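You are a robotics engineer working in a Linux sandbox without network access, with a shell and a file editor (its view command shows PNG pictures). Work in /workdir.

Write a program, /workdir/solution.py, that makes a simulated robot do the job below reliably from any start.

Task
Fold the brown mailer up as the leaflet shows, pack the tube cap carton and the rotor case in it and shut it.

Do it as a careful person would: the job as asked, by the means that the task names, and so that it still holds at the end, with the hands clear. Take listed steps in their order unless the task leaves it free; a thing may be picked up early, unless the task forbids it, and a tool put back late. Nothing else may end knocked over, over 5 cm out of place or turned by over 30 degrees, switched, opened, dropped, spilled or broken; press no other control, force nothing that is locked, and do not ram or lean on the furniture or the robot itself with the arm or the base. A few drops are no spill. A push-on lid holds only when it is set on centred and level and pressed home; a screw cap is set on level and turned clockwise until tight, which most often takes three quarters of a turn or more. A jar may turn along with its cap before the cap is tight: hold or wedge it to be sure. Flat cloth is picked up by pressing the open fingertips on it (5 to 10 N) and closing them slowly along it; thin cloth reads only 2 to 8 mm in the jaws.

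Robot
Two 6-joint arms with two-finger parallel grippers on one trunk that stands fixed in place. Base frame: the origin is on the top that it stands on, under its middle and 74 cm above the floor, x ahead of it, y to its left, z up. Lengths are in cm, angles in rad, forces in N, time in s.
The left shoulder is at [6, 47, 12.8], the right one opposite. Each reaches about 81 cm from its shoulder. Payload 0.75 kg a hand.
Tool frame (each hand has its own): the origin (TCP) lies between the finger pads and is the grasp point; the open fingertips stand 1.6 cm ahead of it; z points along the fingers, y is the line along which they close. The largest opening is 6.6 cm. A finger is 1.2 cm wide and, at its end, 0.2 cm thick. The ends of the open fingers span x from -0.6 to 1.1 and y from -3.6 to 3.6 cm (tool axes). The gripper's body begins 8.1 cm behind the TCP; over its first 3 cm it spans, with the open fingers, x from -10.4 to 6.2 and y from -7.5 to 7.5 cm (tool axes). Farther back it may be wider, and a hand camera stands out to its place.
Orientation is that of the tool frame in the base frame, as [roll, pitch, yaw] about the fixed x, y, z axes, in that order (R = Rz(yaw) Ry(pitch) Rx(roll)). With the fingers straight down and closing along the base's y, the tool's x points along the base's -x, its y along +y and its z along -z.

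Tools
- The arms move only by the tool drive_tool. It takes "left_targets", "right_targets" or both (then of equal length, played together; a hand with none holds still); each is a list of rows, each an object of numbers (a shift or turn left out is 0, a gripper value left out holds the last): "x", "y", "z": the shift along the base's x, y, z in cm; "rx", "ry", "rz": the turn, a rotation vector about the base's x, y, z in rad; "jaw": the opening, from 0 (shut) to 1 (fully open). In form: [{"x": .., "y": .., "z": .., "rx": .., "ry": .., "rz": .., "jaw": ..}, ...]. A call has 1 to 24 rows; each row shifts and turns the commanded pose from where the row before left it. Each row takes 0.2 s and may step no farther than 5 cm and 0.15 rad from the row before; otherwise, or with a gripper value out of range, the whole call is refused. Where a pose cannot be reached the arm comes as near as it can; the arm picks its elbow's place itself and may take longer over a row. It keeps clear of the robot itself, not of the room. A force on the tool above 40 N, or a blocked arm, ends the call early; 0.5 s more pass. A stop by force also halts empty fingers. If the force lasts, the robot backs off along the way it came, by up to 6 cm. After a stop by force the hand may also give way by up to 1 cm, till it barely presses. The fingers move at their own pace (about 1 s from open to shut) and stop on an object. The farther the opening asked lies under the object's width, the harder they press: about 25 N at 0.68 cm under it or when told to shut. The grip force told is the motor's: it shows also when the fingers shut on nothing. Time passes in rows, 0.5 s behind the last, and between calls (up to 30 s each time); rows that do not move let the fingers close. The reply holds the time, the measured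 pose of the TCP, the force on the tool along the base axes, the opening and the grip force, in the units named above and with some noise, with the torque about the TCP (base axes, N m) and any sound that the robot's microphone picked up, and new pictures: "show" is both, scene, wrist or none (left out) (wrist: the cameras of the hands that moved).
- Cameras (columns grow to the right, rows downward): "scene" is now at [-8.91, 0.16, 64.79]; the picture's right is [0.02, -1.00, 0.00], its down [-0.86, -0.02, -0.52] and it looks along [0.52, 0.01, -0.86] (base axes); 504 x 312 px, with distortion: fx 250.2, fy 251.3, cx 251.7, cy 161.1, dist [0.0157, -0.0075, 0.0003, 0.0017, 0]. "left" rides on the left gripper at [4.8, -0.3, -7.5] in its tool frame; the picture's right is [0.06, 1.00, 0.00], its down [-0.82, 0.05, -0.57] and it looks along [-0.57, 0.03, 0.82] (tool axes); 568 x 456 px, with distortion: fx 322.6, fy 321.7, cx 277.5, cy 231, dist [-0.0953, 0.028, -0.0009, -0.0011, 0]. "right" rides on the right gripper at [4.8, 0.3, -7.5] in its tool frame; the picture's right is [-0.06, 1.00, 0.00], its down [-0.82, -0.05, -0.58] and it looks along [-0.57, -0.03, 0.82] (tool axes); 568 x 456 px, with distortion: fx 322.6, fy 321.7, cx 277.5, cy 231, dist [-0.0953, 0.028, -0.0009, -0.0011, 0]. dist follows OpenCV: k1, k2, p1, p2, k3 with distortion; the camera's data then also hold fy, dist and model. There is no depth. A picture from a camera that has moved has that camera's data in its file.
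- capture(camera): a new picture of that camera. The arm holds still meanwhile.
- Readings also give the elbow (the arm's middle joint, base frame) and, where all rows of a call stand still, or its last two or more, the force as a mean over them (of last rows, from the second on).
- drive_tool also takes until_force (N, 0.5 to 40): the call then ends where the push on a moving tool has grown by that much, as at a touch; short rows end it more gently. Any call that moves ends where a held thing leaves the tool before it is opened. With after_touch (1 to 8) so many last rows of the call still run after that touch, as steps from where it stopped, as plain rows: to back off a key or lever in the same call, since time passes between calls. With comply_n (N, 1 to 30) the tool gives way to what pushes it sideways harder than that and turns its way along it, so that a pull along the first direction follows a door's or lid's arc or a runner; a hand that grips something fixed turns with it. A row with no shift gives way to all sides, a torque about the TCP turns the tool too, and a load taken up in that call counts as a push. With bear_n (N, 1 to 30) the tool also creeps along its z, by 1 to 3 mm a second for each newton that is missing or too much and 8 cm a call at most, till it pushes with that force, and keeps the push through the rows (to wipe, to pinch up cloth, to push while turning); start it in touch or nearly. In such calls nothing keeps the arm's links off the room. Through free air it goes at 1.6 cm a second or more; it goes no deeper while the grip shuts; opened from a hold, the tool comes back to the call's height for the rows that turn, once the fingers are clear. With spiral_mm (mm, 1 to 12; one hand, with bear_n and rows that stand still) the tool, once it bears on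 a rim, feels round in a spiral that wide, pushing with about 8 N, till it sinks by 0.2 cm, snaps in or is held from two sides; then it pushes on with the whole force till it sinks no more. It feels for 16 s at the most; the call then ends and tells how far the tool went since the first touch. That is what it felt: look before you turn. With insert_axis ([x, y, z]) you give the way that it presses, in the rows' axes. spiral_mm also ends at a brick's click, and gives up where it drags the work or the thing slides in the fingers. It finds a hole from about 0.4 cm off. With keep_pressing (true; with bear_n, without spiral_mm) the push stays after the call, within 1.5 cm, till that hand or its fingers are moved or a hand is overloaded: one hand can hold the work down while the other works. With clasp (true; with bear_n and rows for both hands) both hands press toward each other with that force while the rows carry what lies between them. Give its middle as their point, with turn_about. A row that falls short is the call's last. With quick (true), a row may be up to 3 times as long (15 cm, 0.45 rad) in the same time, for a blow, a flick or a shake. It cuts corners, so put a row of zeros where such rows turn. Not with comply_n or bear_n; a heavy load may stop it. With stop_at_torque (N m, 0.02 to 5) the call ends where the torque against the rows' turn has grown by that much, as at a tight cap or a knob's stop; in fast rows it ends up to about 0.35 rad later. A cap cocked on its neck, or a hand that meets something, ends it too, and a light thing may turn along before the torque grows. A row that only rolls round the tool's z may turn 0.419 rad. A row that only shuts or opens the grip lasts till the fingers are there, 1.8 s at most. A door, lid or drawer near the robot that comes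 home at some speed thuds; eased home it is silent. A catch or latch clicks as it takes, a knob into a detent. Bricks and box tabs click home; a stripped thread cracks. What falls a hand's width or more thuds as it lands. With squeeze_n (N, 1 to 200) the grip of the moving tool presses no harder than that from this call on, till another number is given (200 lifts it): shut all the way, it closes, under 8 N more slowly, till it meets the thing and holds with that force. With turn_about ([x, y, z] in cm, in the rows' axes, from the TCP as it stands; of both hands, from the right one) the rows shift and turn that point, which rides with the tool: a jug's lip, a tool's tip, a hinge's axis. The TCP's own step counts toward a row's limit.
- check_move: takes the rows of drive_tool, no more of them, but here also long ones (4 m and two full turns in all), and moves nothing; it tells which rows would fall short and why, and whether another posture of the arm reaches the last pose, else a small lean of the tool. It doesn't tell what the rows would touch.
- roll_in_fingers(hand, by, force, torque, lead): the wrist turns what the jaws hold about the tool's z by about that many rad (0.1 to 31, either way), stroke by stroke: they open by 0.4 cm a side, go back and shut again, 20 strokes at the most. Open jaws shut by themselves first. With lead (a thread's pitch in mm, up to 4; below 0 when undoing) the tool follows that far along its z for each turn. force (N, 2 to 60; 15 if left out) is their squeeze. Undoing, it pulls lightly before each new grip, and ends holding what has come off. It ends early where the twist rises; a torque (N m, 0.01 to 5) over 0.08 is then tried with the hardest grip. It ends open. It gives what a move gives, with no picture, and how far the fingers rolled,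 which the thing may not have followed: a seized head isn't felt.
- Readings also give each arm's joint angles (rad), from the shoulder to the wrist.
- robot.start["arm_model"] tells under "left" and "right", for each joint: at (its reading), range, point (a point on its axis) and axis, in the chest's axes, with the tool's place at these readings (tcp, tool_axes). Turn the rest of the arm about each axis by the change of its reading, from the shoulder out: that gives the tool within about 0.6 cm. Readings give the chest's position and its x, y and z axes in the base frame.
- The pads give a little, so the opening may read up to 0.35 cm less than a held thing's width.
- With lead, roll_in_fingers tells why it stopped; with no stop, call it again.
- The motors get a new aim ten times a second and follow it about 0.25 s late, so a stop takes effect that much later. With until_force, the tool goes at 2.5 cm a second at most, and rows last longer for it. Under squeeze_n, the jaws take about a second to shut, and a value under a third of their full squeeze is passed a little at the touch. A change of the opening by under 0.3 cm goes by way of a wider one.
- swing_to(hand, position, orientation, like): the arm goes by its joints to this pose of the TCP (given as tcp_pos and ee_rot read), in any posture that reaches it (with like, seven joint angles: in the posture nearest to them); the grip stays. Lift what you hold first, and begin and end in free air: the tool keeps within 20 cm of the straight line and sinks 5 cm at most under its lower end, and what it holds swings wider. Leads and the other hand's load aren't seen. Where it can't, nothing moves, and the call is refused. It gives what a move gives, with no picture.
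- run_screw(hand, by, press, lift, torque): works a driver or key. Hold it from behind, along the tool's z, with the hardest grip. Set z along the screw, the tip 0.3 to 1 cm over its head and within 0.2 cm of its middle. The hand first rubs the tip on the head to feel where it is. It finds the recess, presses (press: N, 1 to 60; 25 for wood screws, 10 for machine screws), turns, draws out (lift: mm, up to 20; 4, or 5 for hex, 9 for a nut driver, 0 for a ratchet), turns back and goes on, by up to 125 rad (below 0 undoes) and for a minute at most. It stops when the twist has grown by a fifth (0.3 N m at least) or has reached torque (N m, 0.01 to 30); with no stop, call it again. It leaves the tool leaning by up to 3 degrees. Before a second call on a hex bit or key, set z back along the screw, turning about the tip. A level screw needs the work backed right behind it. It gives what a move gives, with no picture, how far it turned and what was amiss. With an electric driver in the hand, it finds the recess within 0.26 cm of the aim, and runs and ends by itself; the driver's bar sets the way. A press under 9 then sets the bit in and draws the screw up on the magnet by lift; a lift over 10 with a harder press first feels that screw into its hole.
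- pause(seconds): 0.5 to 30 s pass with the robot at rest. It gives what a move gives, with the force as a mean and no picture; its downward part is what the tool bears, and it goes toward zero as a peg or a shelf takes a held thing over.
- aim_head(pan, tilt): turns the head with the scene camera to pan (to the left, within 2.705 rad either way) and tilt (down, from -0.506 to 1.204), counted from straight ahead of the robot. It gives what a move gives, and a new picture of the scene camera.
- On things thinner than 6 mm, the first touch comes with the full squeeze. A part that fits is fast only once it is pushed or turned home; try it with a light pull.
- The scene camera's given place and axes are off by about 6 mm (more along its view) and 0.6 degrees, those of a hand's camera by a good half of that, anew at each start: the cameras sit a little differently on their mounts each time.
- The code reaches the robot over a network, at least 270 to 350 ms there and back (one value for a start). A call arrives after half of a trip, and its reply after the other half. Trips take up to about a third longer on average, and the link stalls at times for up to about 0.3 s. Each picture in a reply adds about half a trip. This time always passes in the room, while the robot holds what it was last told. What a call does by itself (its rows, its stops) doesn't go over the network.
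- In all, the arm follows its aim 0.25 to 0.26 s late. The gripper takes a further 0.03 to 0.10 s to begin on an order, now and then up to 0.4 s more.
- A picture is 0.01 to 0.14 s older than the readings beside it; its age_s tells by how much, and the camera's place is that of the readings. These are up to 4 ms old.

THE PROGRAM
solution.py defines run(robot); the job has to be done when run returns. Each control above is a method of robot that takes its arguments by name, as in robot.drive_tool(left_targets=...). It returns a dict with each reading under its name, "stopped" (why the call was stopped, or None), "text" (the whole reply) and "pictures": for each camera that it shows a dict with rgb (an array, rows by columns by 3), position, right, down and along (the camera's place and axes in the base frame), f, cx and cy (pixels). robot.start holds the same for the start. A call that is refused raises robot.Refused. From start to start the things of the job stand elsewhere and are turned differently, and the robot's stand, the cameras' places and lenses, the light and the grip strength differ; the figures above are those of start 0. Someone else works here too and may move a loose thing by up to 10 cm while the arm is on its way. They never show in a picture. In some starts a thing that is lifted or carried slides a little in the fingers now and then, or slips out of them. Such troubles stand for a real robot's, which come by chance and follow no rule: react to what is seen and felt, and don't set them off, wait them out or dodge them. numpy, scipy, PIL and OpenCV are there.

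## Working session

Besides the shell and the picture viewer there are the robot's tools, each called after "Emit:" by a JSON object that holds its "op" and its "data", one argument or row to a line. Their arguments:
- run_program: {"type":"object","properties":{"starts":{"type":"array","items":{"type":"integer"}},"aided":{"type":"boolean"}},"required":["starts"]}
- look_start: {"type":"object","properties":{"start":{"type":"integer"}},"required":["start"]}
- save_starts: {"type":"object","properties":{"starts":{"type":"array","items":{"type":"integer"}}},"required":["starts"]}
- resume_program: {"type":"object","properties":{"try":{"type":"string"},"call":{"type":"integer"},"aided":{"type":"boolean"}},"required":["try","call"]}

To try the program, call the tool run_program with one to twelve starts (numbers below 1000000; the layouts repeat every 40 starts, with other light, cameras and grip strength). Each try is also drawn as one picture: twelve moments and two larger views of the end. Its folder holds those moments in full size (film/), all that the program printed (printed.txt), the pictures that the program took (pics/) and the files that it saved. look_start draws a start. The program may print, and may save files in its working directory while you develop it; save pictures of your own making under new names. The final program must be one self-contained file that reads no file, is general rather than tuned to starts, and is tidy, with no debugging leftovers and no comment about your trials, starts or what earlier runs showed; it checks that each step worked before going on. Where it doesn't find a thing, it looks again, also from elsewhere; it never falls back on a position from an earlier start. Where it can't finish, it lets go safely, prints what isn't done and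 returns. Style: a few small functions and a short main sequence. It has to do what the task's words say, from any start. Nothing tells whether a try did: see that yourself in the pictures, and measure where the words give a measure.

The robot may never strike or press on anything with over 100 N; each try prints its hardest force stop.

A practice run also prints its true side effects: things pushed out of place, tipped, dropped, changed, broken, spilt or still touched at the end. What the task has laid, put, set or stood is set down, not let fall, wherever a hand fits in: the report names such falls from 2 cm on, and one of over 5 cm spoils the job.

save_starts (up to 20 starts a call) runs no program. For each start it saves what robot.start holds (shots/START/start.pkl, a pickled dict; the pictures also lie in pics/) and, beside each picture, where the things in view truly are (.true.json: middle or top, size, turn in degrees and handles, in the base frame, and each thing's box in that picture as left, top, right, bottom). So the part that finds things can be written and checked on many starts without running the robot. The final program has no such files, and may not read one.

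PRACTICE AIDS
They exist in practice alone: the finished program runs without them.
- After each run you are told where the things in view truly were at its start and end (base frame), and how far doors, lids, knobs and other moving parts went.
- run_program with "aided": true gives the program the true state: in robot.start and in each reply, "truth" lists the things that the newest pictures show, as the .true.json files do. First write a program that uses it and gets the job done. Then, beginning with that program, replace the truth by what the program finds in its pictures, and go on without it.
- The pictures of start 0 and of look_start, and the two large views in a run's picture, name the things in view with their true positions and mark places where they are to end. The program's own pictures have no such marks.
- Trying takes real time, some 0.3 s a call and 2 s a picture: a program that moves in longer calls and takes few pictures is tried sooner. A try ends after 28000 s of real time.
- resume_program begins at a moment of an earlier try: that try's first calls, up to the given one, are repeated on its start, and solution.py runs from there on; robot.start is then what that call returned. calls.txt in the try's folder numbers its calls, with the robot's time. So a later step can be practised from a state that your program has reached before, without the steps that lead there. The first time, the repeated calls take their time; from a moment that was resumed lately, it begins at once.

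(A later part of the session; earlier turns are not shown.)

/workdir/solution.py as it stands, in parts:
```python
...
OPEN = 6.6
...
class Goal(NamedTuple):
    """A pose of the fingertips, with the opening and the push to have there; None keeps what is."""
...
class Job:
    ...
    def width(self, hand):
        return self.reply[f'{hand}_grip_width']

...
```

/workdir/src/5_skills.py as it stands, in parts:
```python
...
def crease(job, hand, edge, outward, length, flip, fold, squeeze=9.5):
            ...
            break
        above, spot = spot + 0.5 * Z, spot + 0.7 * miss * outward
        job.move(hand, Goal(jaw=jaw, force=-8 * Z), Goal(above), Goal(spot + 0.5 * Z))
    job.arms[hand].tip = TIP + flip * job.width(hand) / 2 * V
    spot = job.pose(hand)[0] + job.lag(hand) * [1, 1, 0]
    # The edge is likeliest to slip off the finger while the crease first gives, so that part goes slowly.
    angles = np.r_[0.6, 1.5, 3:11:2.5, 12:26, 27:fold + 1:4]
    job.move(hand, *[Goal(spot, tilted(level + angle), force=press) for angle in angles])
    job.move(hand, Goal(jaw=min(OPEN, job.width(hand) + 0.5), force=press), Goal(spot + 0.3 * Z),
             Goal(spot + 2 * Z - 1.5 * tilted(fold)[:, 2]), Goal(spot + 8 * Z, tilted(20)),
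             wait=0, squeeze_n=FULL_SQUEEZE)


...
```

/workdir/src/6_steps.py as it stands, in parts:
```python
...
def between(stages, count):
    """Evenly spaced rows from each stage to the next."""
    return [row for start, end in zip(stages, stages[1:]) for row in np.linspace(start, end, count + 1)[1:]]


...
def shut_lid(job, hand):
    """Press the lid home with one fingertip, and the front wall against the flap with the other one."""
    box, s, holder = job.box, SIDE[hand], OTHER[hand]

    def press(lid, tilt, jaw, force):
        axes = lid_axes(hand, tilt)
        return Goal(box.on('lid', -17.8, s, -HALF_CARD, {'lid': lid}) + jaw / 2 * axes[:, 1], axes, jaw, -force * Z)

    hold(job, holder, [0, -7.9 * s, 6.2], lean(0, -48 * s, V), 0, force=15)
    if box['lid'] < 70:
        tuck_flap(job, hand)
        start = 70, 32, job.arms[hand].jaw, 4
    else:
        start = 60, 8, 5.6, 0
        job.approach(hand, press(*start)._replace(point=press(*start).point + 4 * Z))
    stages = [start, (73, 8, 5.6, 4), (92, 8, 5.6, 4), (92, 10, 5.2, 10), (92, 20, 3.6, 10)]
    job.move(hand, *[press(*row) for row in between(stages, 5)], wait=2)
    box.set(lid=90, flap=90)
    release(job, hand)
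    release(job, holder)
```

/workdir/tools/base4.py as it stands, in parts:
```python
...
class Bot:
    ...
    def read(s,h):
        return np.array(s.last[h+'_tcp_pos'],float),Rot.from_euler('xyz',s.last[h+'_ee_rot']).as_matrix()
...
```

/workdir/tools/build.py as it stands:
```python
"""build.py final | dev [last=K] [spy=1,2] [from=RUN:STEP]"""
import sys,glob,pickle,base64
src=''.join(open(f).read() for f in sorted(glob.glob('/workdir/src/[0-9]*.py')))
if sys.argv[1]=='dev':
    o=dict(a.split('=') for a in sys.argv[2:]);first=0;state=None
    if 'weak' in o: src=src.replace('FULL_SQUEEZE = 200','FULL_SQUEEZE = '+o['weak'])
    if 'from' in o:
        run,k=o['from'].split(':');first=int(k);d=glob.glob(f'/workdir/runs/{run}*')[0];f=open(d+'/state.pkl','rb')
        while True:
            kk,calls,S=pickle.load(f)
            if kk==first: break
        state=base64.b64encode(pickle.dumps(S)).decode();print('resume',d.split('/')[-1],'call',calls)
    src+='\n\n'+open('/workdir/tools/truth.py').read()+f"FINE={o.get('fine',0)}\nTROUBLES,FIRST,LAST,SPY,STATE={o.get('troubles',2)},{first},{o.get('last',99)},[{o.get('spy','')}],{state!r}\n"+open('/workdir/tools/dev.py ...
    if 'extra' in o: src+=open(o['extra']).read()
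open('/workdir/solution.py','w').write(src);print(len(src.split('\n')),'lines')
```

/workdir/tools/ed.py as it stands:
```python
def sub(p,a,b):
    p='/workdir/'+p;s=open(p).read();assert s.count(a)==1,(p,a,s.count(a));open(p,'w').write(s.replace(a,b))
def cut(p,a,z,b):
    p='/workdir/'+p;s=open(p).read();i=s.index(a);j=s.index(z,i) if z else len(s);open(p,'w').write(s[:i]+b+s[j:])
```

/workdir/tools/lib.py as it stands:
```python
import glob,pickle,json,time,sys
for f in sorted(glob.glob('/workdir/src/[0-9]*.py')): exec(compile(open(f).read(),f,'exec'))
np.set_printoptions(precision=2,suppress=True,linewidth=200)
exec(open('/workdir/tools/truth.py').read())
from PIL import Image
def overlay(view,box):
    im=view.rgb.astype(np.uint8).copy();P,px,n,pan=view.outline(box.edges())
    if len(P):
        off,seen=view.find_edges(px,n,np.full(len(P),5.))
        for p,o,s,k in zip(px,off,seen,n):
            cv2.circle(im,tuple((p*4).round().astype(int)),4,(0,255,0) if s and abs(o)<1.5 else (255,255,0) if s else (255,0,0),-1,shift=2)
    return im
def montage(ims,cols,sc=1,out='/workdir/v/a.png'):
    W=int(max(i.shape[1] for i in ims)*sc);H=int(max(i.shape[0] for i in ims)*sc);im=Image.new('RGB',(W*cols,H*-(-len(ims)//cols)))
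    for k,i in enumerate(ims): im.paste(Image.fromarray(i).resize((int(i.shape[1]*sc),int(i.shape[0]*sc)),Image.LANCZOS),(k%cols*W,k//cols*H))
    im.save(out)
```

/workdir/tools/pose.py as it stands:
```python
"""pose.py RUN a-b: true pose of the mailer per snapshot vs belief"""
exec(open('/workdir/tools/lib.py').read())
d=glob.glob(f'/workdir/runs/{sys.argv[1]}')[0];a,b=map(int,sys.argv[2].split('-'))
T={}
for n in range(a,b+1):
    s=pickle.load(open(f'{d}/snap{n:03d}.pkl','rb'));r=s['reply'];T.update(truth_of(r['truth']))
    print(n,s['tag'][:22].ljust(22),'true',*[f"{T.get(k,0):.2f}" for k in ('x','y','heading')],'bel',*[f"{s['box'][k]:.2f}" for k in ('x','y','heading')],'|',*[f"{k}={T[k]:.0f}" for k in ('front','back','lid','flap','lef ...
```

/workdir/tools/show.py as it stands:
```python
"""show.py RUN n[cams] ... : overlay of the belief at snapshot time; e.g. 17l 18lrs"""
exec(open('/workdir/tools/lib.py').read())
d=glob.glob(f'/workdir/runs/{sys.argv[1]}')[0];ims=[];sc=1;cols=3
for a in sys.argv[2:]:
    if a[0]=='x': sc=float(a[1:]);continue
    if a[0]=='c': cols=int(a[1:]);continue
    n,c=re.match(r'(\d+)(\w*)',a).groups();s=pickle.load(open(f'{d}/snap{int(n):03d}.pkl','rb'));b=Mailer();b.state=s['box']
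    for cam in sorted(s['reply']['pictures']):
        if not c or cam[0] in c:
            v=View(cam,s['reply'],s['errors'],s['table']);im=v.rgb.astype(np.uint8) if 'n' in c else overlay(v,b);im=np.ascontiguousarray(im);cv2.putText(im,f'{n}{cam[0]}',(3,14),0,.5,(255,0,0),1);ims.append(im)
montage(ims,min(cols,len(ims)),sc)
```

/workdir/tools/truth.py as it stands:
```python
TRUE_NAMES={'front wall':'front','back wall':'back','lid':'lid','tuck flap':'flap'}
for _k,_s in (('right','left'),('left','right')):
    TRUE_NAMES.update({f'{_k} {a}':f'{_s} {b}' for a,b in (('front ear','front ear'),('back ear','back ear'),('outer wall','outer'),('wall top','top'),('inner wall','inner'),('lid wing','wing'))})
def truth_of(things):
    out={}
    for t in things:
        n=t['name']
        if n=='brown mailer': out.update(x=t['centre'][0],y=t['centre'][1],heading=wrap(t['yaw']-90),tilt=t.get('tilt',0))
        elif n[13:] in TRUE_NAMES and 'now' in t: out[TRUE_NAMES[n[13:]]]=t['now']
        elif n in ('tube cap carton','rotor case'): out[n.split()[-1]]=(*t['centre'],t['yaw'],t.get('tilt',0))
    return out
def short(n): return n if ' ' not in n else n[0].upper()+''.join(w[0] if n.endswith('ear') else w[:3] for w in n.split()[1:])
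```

```bash
cd /workdir; for d in runs/082* runs/079_start44; do echo $d $(awk '/^== 17/{f=1} f' $d/log.txt | grep -c 'heard') $(grep -c click $d/log.txt); done | tr '\n' ';'; echo; sed -n '/^339 /,/^348 /p' runs/082_start72/log.txt | cut -c1-200; sed -n '/^357 /,$p' runs/082_start72/log.txt | cut -c1-200;  python3 tools/pose.py 082_start72 94-103; python3 tools/show.py 082_start72 96rn 97rn 98ln 102rn 103rn 103ln x.8 c3
```

```text
runs/082_start41 0 2;runs/082_start42 0 0;runs/082_start43 0 2;runs/082_start44 0 2;runs/082_start46 0 2;runs/082_start48 0 2;runs/082_start50 0 2;runs/082_start51 0 2;runs/082_start52 0 2;runs/082_start53 0 2;runs/082_start72 0 2;runs/082_start79 0 2;runs/079_start44 0 2;
339 1026s shut_lid r[3.2 -0.6 5.5] lag[0.5 -0. -0. ] F12 w3.60 
     spy
340 1029s release<shut_lid r[5.3 -1.3 12.7] lag[-0.3 -0.2 0. ] F6 w3.60 
341 1030s release<shut_lid r[5.3 -1.3 15.2] lag[-0.2 -0.1 0.1] F10 w3.60 
342 1033s release<shut_lid l[-0.1 11.4 9.7] lag[0.1 -0. -0.4] F6 w0.00 
343 1034s release<shut_lid l[-0.1 11.4 14.7] lag[0.1 0.2 -0.4] F3 w0.00 
344 1036s swing<route 
345 1040s swing<route 
346 1042s look_from<survey l[3. 21.5 19. ] lag[0.1 0.1 -0.1] F1 w6.60 r[1.8 -20.5 19. ] lag[0.3 0. 0.1] F2 w6.60 
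   #97 follow 0.94 at 26.8,-0.8,2 agree 0.95 clear 36 err -1.14,-0.02,0.8 lid=81 flap=97(-8) Rtop=86(+4)
! shut_lid (right): it did not take.
347 1046s approach<hold l[1.2 12.6 16.2] lag[0.1 0. -0. ] F3 w0.00 
348 1049s approach<hold l[0. 7.9 13.2] lag[0. -0. -0.1] F3 w0.00 
357 1069s shut_lid r[3.5 -0.6 5.1] lag[0.3 0.1 0.1] F16 w3.81 
     spy
358 1072s release<shut_lid r[5.4 -1.2 12.5] lag[0.2 0.1 0.7] F7 w3.63 
359 1073s release<shut_lid r[5.4 -1.2 15. ] lag[0.2 0.1 -0.1] F12 w3.63 
360 1076s release<shut_lid l[-0.1 11.4 9.6] lag[0.3 -0. -0.2] F6 w0.00 
361 1077s release<shut_lid l[-0.1 11.4 14.6] lag[0.1 0.1 -0.3] F4 w0.00 
362 1079s look_from<survey l[1.5 16.1 17.4] lag[-0. -0.2 -0.1] F5 w6.60 r[6.2 -6.7 18.9] lag[0. 0.2 0. ] F10 w6.60 
363 1082s look_from<survey l[3. 21.6 19. ] lag[-0.2 -0.1 -0.1] F5 w6.60 r[4.8 -13.4 20.4] lag[-0. -0. 0.1] F7 w6.60 
364 1084s look_from<survey l[3. 21.6 19. ] lag[-0.2 -0.1 -0. ] F3 w6.60 r[1.7 -20.4 19. ] lag[0. 0.2 0.1] F4 w6.60 
365 1085s look_from<survey l[3. 21.6 19. ] lag[-0.2 -0.1 0. ] F3 w6.60 r[1.7 -20.4 19. ] lag[-0. 0.2 0.1] F6 w6.60 
   #103 follow 0.94 at 26.8,-0.9,2 agree 0.95 clear 39 lid=91(-5) flap=88(-4) Ltop=95(-5) Linn=84(+6) Rtop=86(+4)
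! The mailer is folded, packed and shut.
== end 09:50:31
94 shut_lid               true 27.80 -0.70 2.00 bel 26.58 -0.57 1.63 | front=90 back=91 lid=84 flap=95 left wing=91 right wing=93 tilt=0
95 shut_lid               true 27.80 -0.70 2.00 bel 26.58 -0.57 1.63 | front=89 back=91 lid=91 flap=88 left wing=91 right wing=93 tilt=0
96 shut_lid               true 27.80 -0.80 2.00 bel 26.58 -0.57 1.63 | front=89 back=91 lid=91 flap=88 left wing=91 right wing=93 tilt=0
97 look_from<survey       true 27.90 -0.80 1.00 bel 26.58 -0.57 1.63 | front=89 back=91 lid=81 flap=97 left wing=91 right wing=93 tilt=0
98 approach<hold          true 27.90 -0.80 1.00 bel 26.76 -0.82 1.83 | front=89 back=91 lid=81 flap=97 left wing=91 right wing=93 tilt=0
99 approach<shut_lid      true 27.90 -0.80 1.00 bel 26.72 -0.93 2.07 | front=89 back=91 lid=81 flap=97 left wing=91 right wing=93 tilt=0
100 shut_lid               true 27.90 -0.80 1.00 bel 26.66 -0.69 1.83 | front=89 back=91 lid=82 flap=97 left wing=91 right wing=93 tilt=0
101 shut_lid               true 27.90 -0.80 2.00 bel 26.66 -0.69 1.83 | front=89 back=91 lid=91 flap=88 left wing=91 right wing=93 tilt=0
102 shut_lid               true 27.90 -0.80 2.00 bel 26.66 -0.69 1.83 | front=89 back=91 lid=91 flap=88 left wing=91 right wing=93 tilt=0
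103 look_from<survey       true 27.90 -0.80 2.00 bel 26.66 -0.69 1.83 | front=89 back=91 lid=91 flap=88 left wing=91 right wing=93 tilt=0
```

View /workdir/v/a.png

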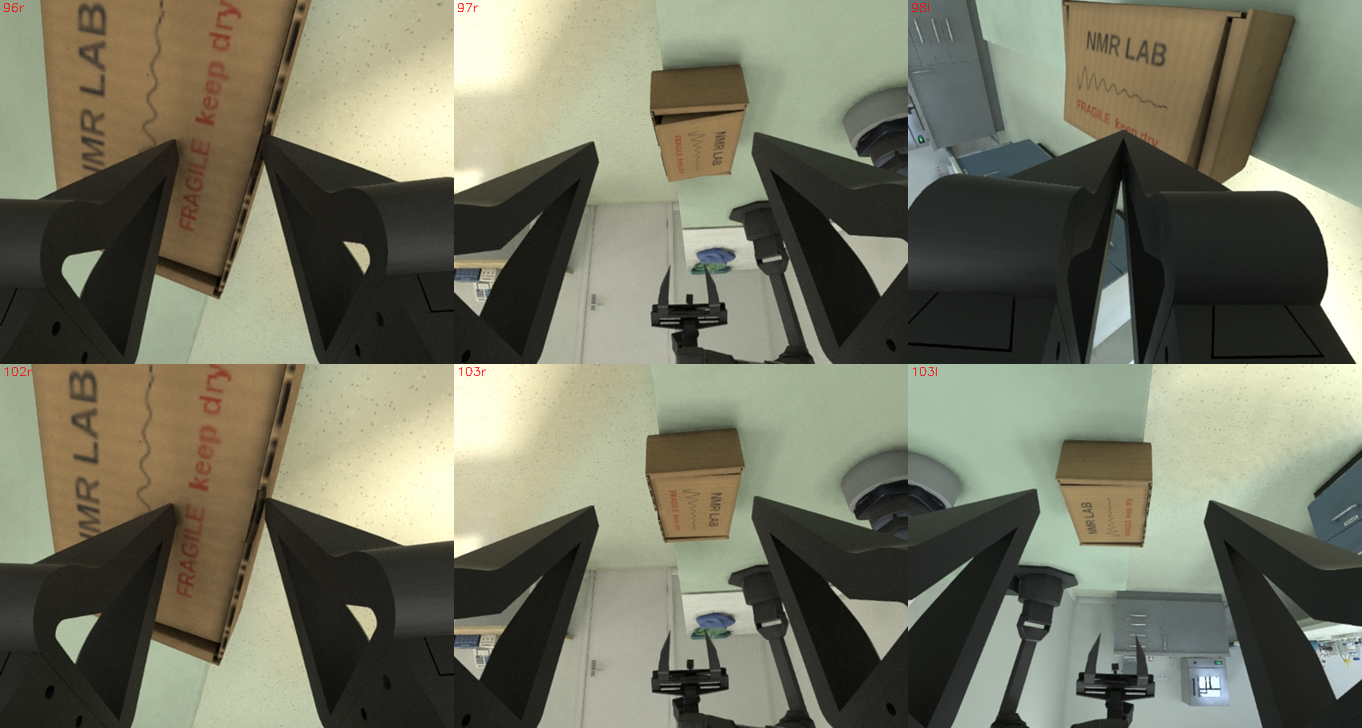

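```bash
cd /workdir; cat > /tmp/e.py <<'EOF'
exec(open('/workdir/tools/ed.py').read())
sub('src/6_steps.py',"(92, 10, 5.2, 10), (92, 20, 3.6, 10)]","(92, 10, 5.2, 10), (92, 20, 3.6, 10), (92, 10, 5.4, 8)]")
sub('src/6_steps.py',"for row in between(stages, 5)], wait=2)","for row in between(stages, 5)])")
sub('src/5_skills.py',"Goal(jaw=min(OPEN, job.width(hand) + 0.5), force=press)","Goal(jaw=min(OPEN, job.width(hand) + 0.5), force=0.7 * press)")
EOF
python3 /tmp/e.py; ls v | head -50; python3 tools/build.py final; python3 -m pyflakes solution.py 2>&1 | head; awk 'length>120' solution.py | wc -l; grep -n '#' solution.py | grep -v -- '-----'
```

```text
--
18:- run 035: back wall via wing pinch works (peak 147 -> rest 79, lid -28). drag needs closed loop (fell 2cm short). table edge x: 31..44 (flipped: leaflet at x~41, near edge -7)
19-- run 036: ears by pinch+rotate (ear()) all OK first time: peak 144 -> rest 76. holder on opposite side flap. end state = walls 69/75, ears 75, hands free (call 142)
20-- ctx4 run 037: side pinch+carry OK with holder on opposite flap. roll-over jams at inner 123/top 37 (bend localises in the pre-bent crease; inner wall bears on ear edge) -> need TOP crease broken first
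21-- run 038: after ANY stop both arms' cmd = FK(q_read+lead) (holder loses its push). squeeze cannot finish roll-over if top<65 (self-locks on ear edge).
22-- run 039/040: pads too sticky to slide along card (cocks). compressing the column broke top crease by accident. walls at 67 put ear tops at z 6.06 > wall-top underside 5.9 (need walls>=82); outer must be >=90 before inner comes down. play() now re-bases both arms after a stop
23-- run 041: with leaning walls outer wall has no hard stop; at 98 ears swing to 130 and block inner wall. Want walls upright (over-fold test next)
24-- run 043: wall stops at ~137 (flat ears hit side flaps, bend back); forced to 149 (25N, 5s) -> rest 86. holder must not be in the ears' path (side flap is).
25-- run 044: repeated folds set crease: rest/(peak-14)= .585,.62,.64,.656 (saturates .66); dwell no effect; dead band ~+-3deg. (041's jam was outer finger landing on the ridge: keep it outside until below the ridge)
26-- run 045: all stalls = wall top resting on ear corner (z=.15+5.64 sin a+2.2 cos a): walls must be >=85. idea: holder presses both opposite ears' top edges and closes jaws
--
40:- ctx6: REWRITE in src/*.py (tools/build.sh concatenates). table edge is square to x, >=31; leaflet foot at x<=-7.5 (flipped: 38..41). flat phase at x=20..24, back wall 31.5, rest 24.5
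41-- ctx8: added crease_wing step (index 6); steps: 7 back wall, 8,9 ears, 10 raiseL 11 rollL 12 raiseR 13 rollR 14 flap 15,16 wings 17,18 pack 19 shut
42-- multi-start calls run in PARALLEL (4 starts: 2.3 s per sim s); output ~1.7k tokens per start
43-- run 060: calibration OK; ONE hand cannot turn the blank (fingers slip) -> two hands; item pick/put OK
44-- run 061 (6 parallel, 2.4 s/sim s): 15,8,2 OK through back wall (front 68, back 71, lid -30). tools/s.sh RUN = summary; tools/ed.py sub/cut
45-- run 062: crease with -2deg tilt: inner walls 13/15, front 2/19 (edge slips). fingertip catches in crease groove at w=L-0.2. coverage agreement accepts wrong poses (start 30) -> edge test. tools/show.py RUN n[cams]
46-- ctx9: make_room moved into attempt; step indices now: 0,1 crease inner; 2 crease front; 3 fold front; 4 crease wing; 5 back wall; 6,7 ears; 8 raiseL 9 rollL 10 raiseR 11 rollR 12 flap 13,14 wings 15,16 pack 17 shut
47-- run 063: sliding the outer fingertip inward on the table JAMS (35N); N>P lets inner finger slide; outer tip needs depth >=0.15
48-- run 064: front edge often OVERHANGS the table at FLAT_X; tilt -2 too shallow (edge pops out) -> feel the tilt by two touches
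--
57:- front crease on table pops out suddenly at 15..21 deg (resume 069_start6 call 54 reproduces); overhang always OK; flipped layouts cannot overhang (leaflet)
58-- runs 074-077: on-table slip is not friction; SLOW lift gets to >=18 deg -> set 2-3 deg -> next attempt grips deeper and succeeds. extra negative tilt jams. => slow ramp + 6 attempts
59-- run 078 (60,61,62,64..71,73 aided, spy=17): 1/12 (65). 60,61,67,70: right ears left at ~60 after left roll -> raise R force stops; 62,66,68,73: shut_lid fails; 64 front crease x6; 69 pack; 71 fold front
60-- ctx14: fixed lid play sign, open_lid retry, brace lean 24, item score = edge contrast x stripe, accept step after Trouble. run 079 = 72,74-79,40,41,42,44,55 aided
6.bak
A.py
C.py
D.py
V1.py
V2.py
a.png
b.png
flat.pkl
fric.pkl
itemres.pkl
itemset.pkl
m0.png
m12.png
retry.py
1495 lines
python3.13: No module named pyflakes
1
107:COLUMNS = np.array([[0, 0], [6, 47], [6, -47]])  # the camera's post and the arms' feet
108:STIFFNESS = np.array([215, 265, 227, 30, 37, 30]) * 100.       # N cm per rad
109:STICTION = np.array([1.67, 3.45, 7.8, 2.49, 3.11, 2.71]) / 1000  # rad
310:# What each camera's given pose may be off by: joint offsets, then shift and turn on its mount.
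315:CARD_TINT = np.array([0.22, 0.37])  # the least log(red / green) and log(red / blue) of card, beyond the table's
548:        for views in zip(*shots):  # a sunlit table looks warmer than it is, which card in the shade gives away
783:                if not stopped:  # a row that only falls short leaves the pushes on
822:ARM_STIFFNESS = 3.5  # N per cm, sideways
875:    # Touching down with each fingertip in turn tells the tilt at which the outer one is as low as it can be.
882:    # The width of the grip tells how far from the crease the inner fingertip stands.
893:    # The edge is likeliest to slip off the finger while the crease first gives, so that part goes slowly.
975:FLAT_X, LIFTING_X, UPRIGHT_X = 22, 31.8, 25.5  # the mailer's middle before, while and after its lid is lifted
1222:# The angles of the back wall, the lid, the flap and the hand while the lid shuts, and the rear finger's gap to it.
1277:BERTHS = np.array([9, 13.4, 13.4])  # how near to each of the COLUMNS the fingers can come
1434:# What to do, with which hand or item, and how far it must leave the folds bent at least (0: only measure).
```

```bash
cd /workdir && awk 'length>120 {print FILENAME": "FNR": "$0}' src/*.py; wc -l src/*.py solution.py
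```

```text
src/6_steps.py: 175:     stages = [(box[f'{hand} outer'], box[f'{hand} top'], box[f'{hand} inner'], 3.5, 55, 2.2), (55, 66, 20, 3.5, 55, 2.2),
   305 src/1_model.py
   282 src/2_sight.py
    49 src/3_items.py
   180 src/4_moves.py
   154 src/5_skills.py
   301 src/6_steps.py
   158 src/7_packing.py
    65 src/8_main.py
  1494 solution.py
  2988 total
```

```bash
cd /workdir && sed -n 165,200p src/6_steps.py
```

```text
    """Roll the inner wall over the ears and press its tab into the slot."""
    box, s, holder = job.box, SIDE[hand], OTHER[hand]
    braced, clicks = not box.latched(holder), job.clicks
    if braced:
        grip = ear_grip(box, holder)
        job.approach(holder, grip._replace(point=grip.point + 5 * Z), folds=['front', 'back'])
        grip = ear_grip(box, holder)
        job.move(holder, grip._replace(point=grip.point + 0.8 * Z), grip._replace(force=-4 * Z, stride=0.3))
    else:
        hold_side(job, holder)
    stages = [(box[f'{hand} outer'], box[f'{hand} top'], box[f'{hand} inner'], 3.5, 55, 2.2), (55, 66, 20, 3.5, 55, 2.2),
              (63, 66, 22, 3.6, 47, 0.4), (88, 66, 26, 4, 28, 0), (91, 80, 30, 4, 25, 0), (91, 85, 55, 4, 20, 0),
              (91, 85, 72, 4.2, 10, 0), (91, 80, 92, 4.6, 0, 0)]
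    first = straddle(box, hand, *stages[0])
    job.approach(hand, first._replace(point=first.point + 2 * s * V + 4 * Z))
    job.move(hand, Goal(first.point + 1.2 * s * V), *[straddle(box, hand, *row) for row in between(stages[:4], 6)])
    if braced:
        draw_walls_up(job, holder)
    job.move(hand, *[straddle(box, hand, *row) for row in between(stages[3:], 6)])
    box.set(hand, outer=90, top=90, inner=90)
    latch(job, hand, clicks)
    release(job, holder, distance=7)


def latch(job, hand, clicks):
    """Squeeze the double wall, rock it, stroke it down and press on its top, till its tab clicks home."""
    s = SIDE[hand]
    foot, ridge = np.array([0, 8 * s, 1.5]), np.array([0, 7.9 * s, 6.2])
    rocking = [Goal(axes=lean(0, -8 * s, V), force=-8 * Z), Goal(axes=lean(0, -16 * s, V), force=-8 * Z)]
    stroking = [Goal(foot, lean(0, 0, V), 1.6), Goal(foot + 1.5 * Z), Goal(jaw=0), Goal(), Goal(),
                Goal(foot, force=-22 * Z, stride=0.3)]
    for goals, squeeze in (([Goal(foot, lean(0, 0, V), 0, -3 * Z, 1)], FULL_SQUEEZE), (rocking[:1], FULL_SQUEEZE),
                           (rocking[1:], FULL_SQUEEZE), (stroking, 11), (rocking, FULL_SQUEEZE)):
        if job.clicks == clicks:
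            job.move(hand, *goals, wait=3, squeeze_n=squeeze)
    job.move(hand, Goal(foot, lean(0, 0, V), 1.5), Goal(jaw=3), Goal(foot + 7 * Z), wait=0, squeeze_n=FULL_SQUEEZE)
```

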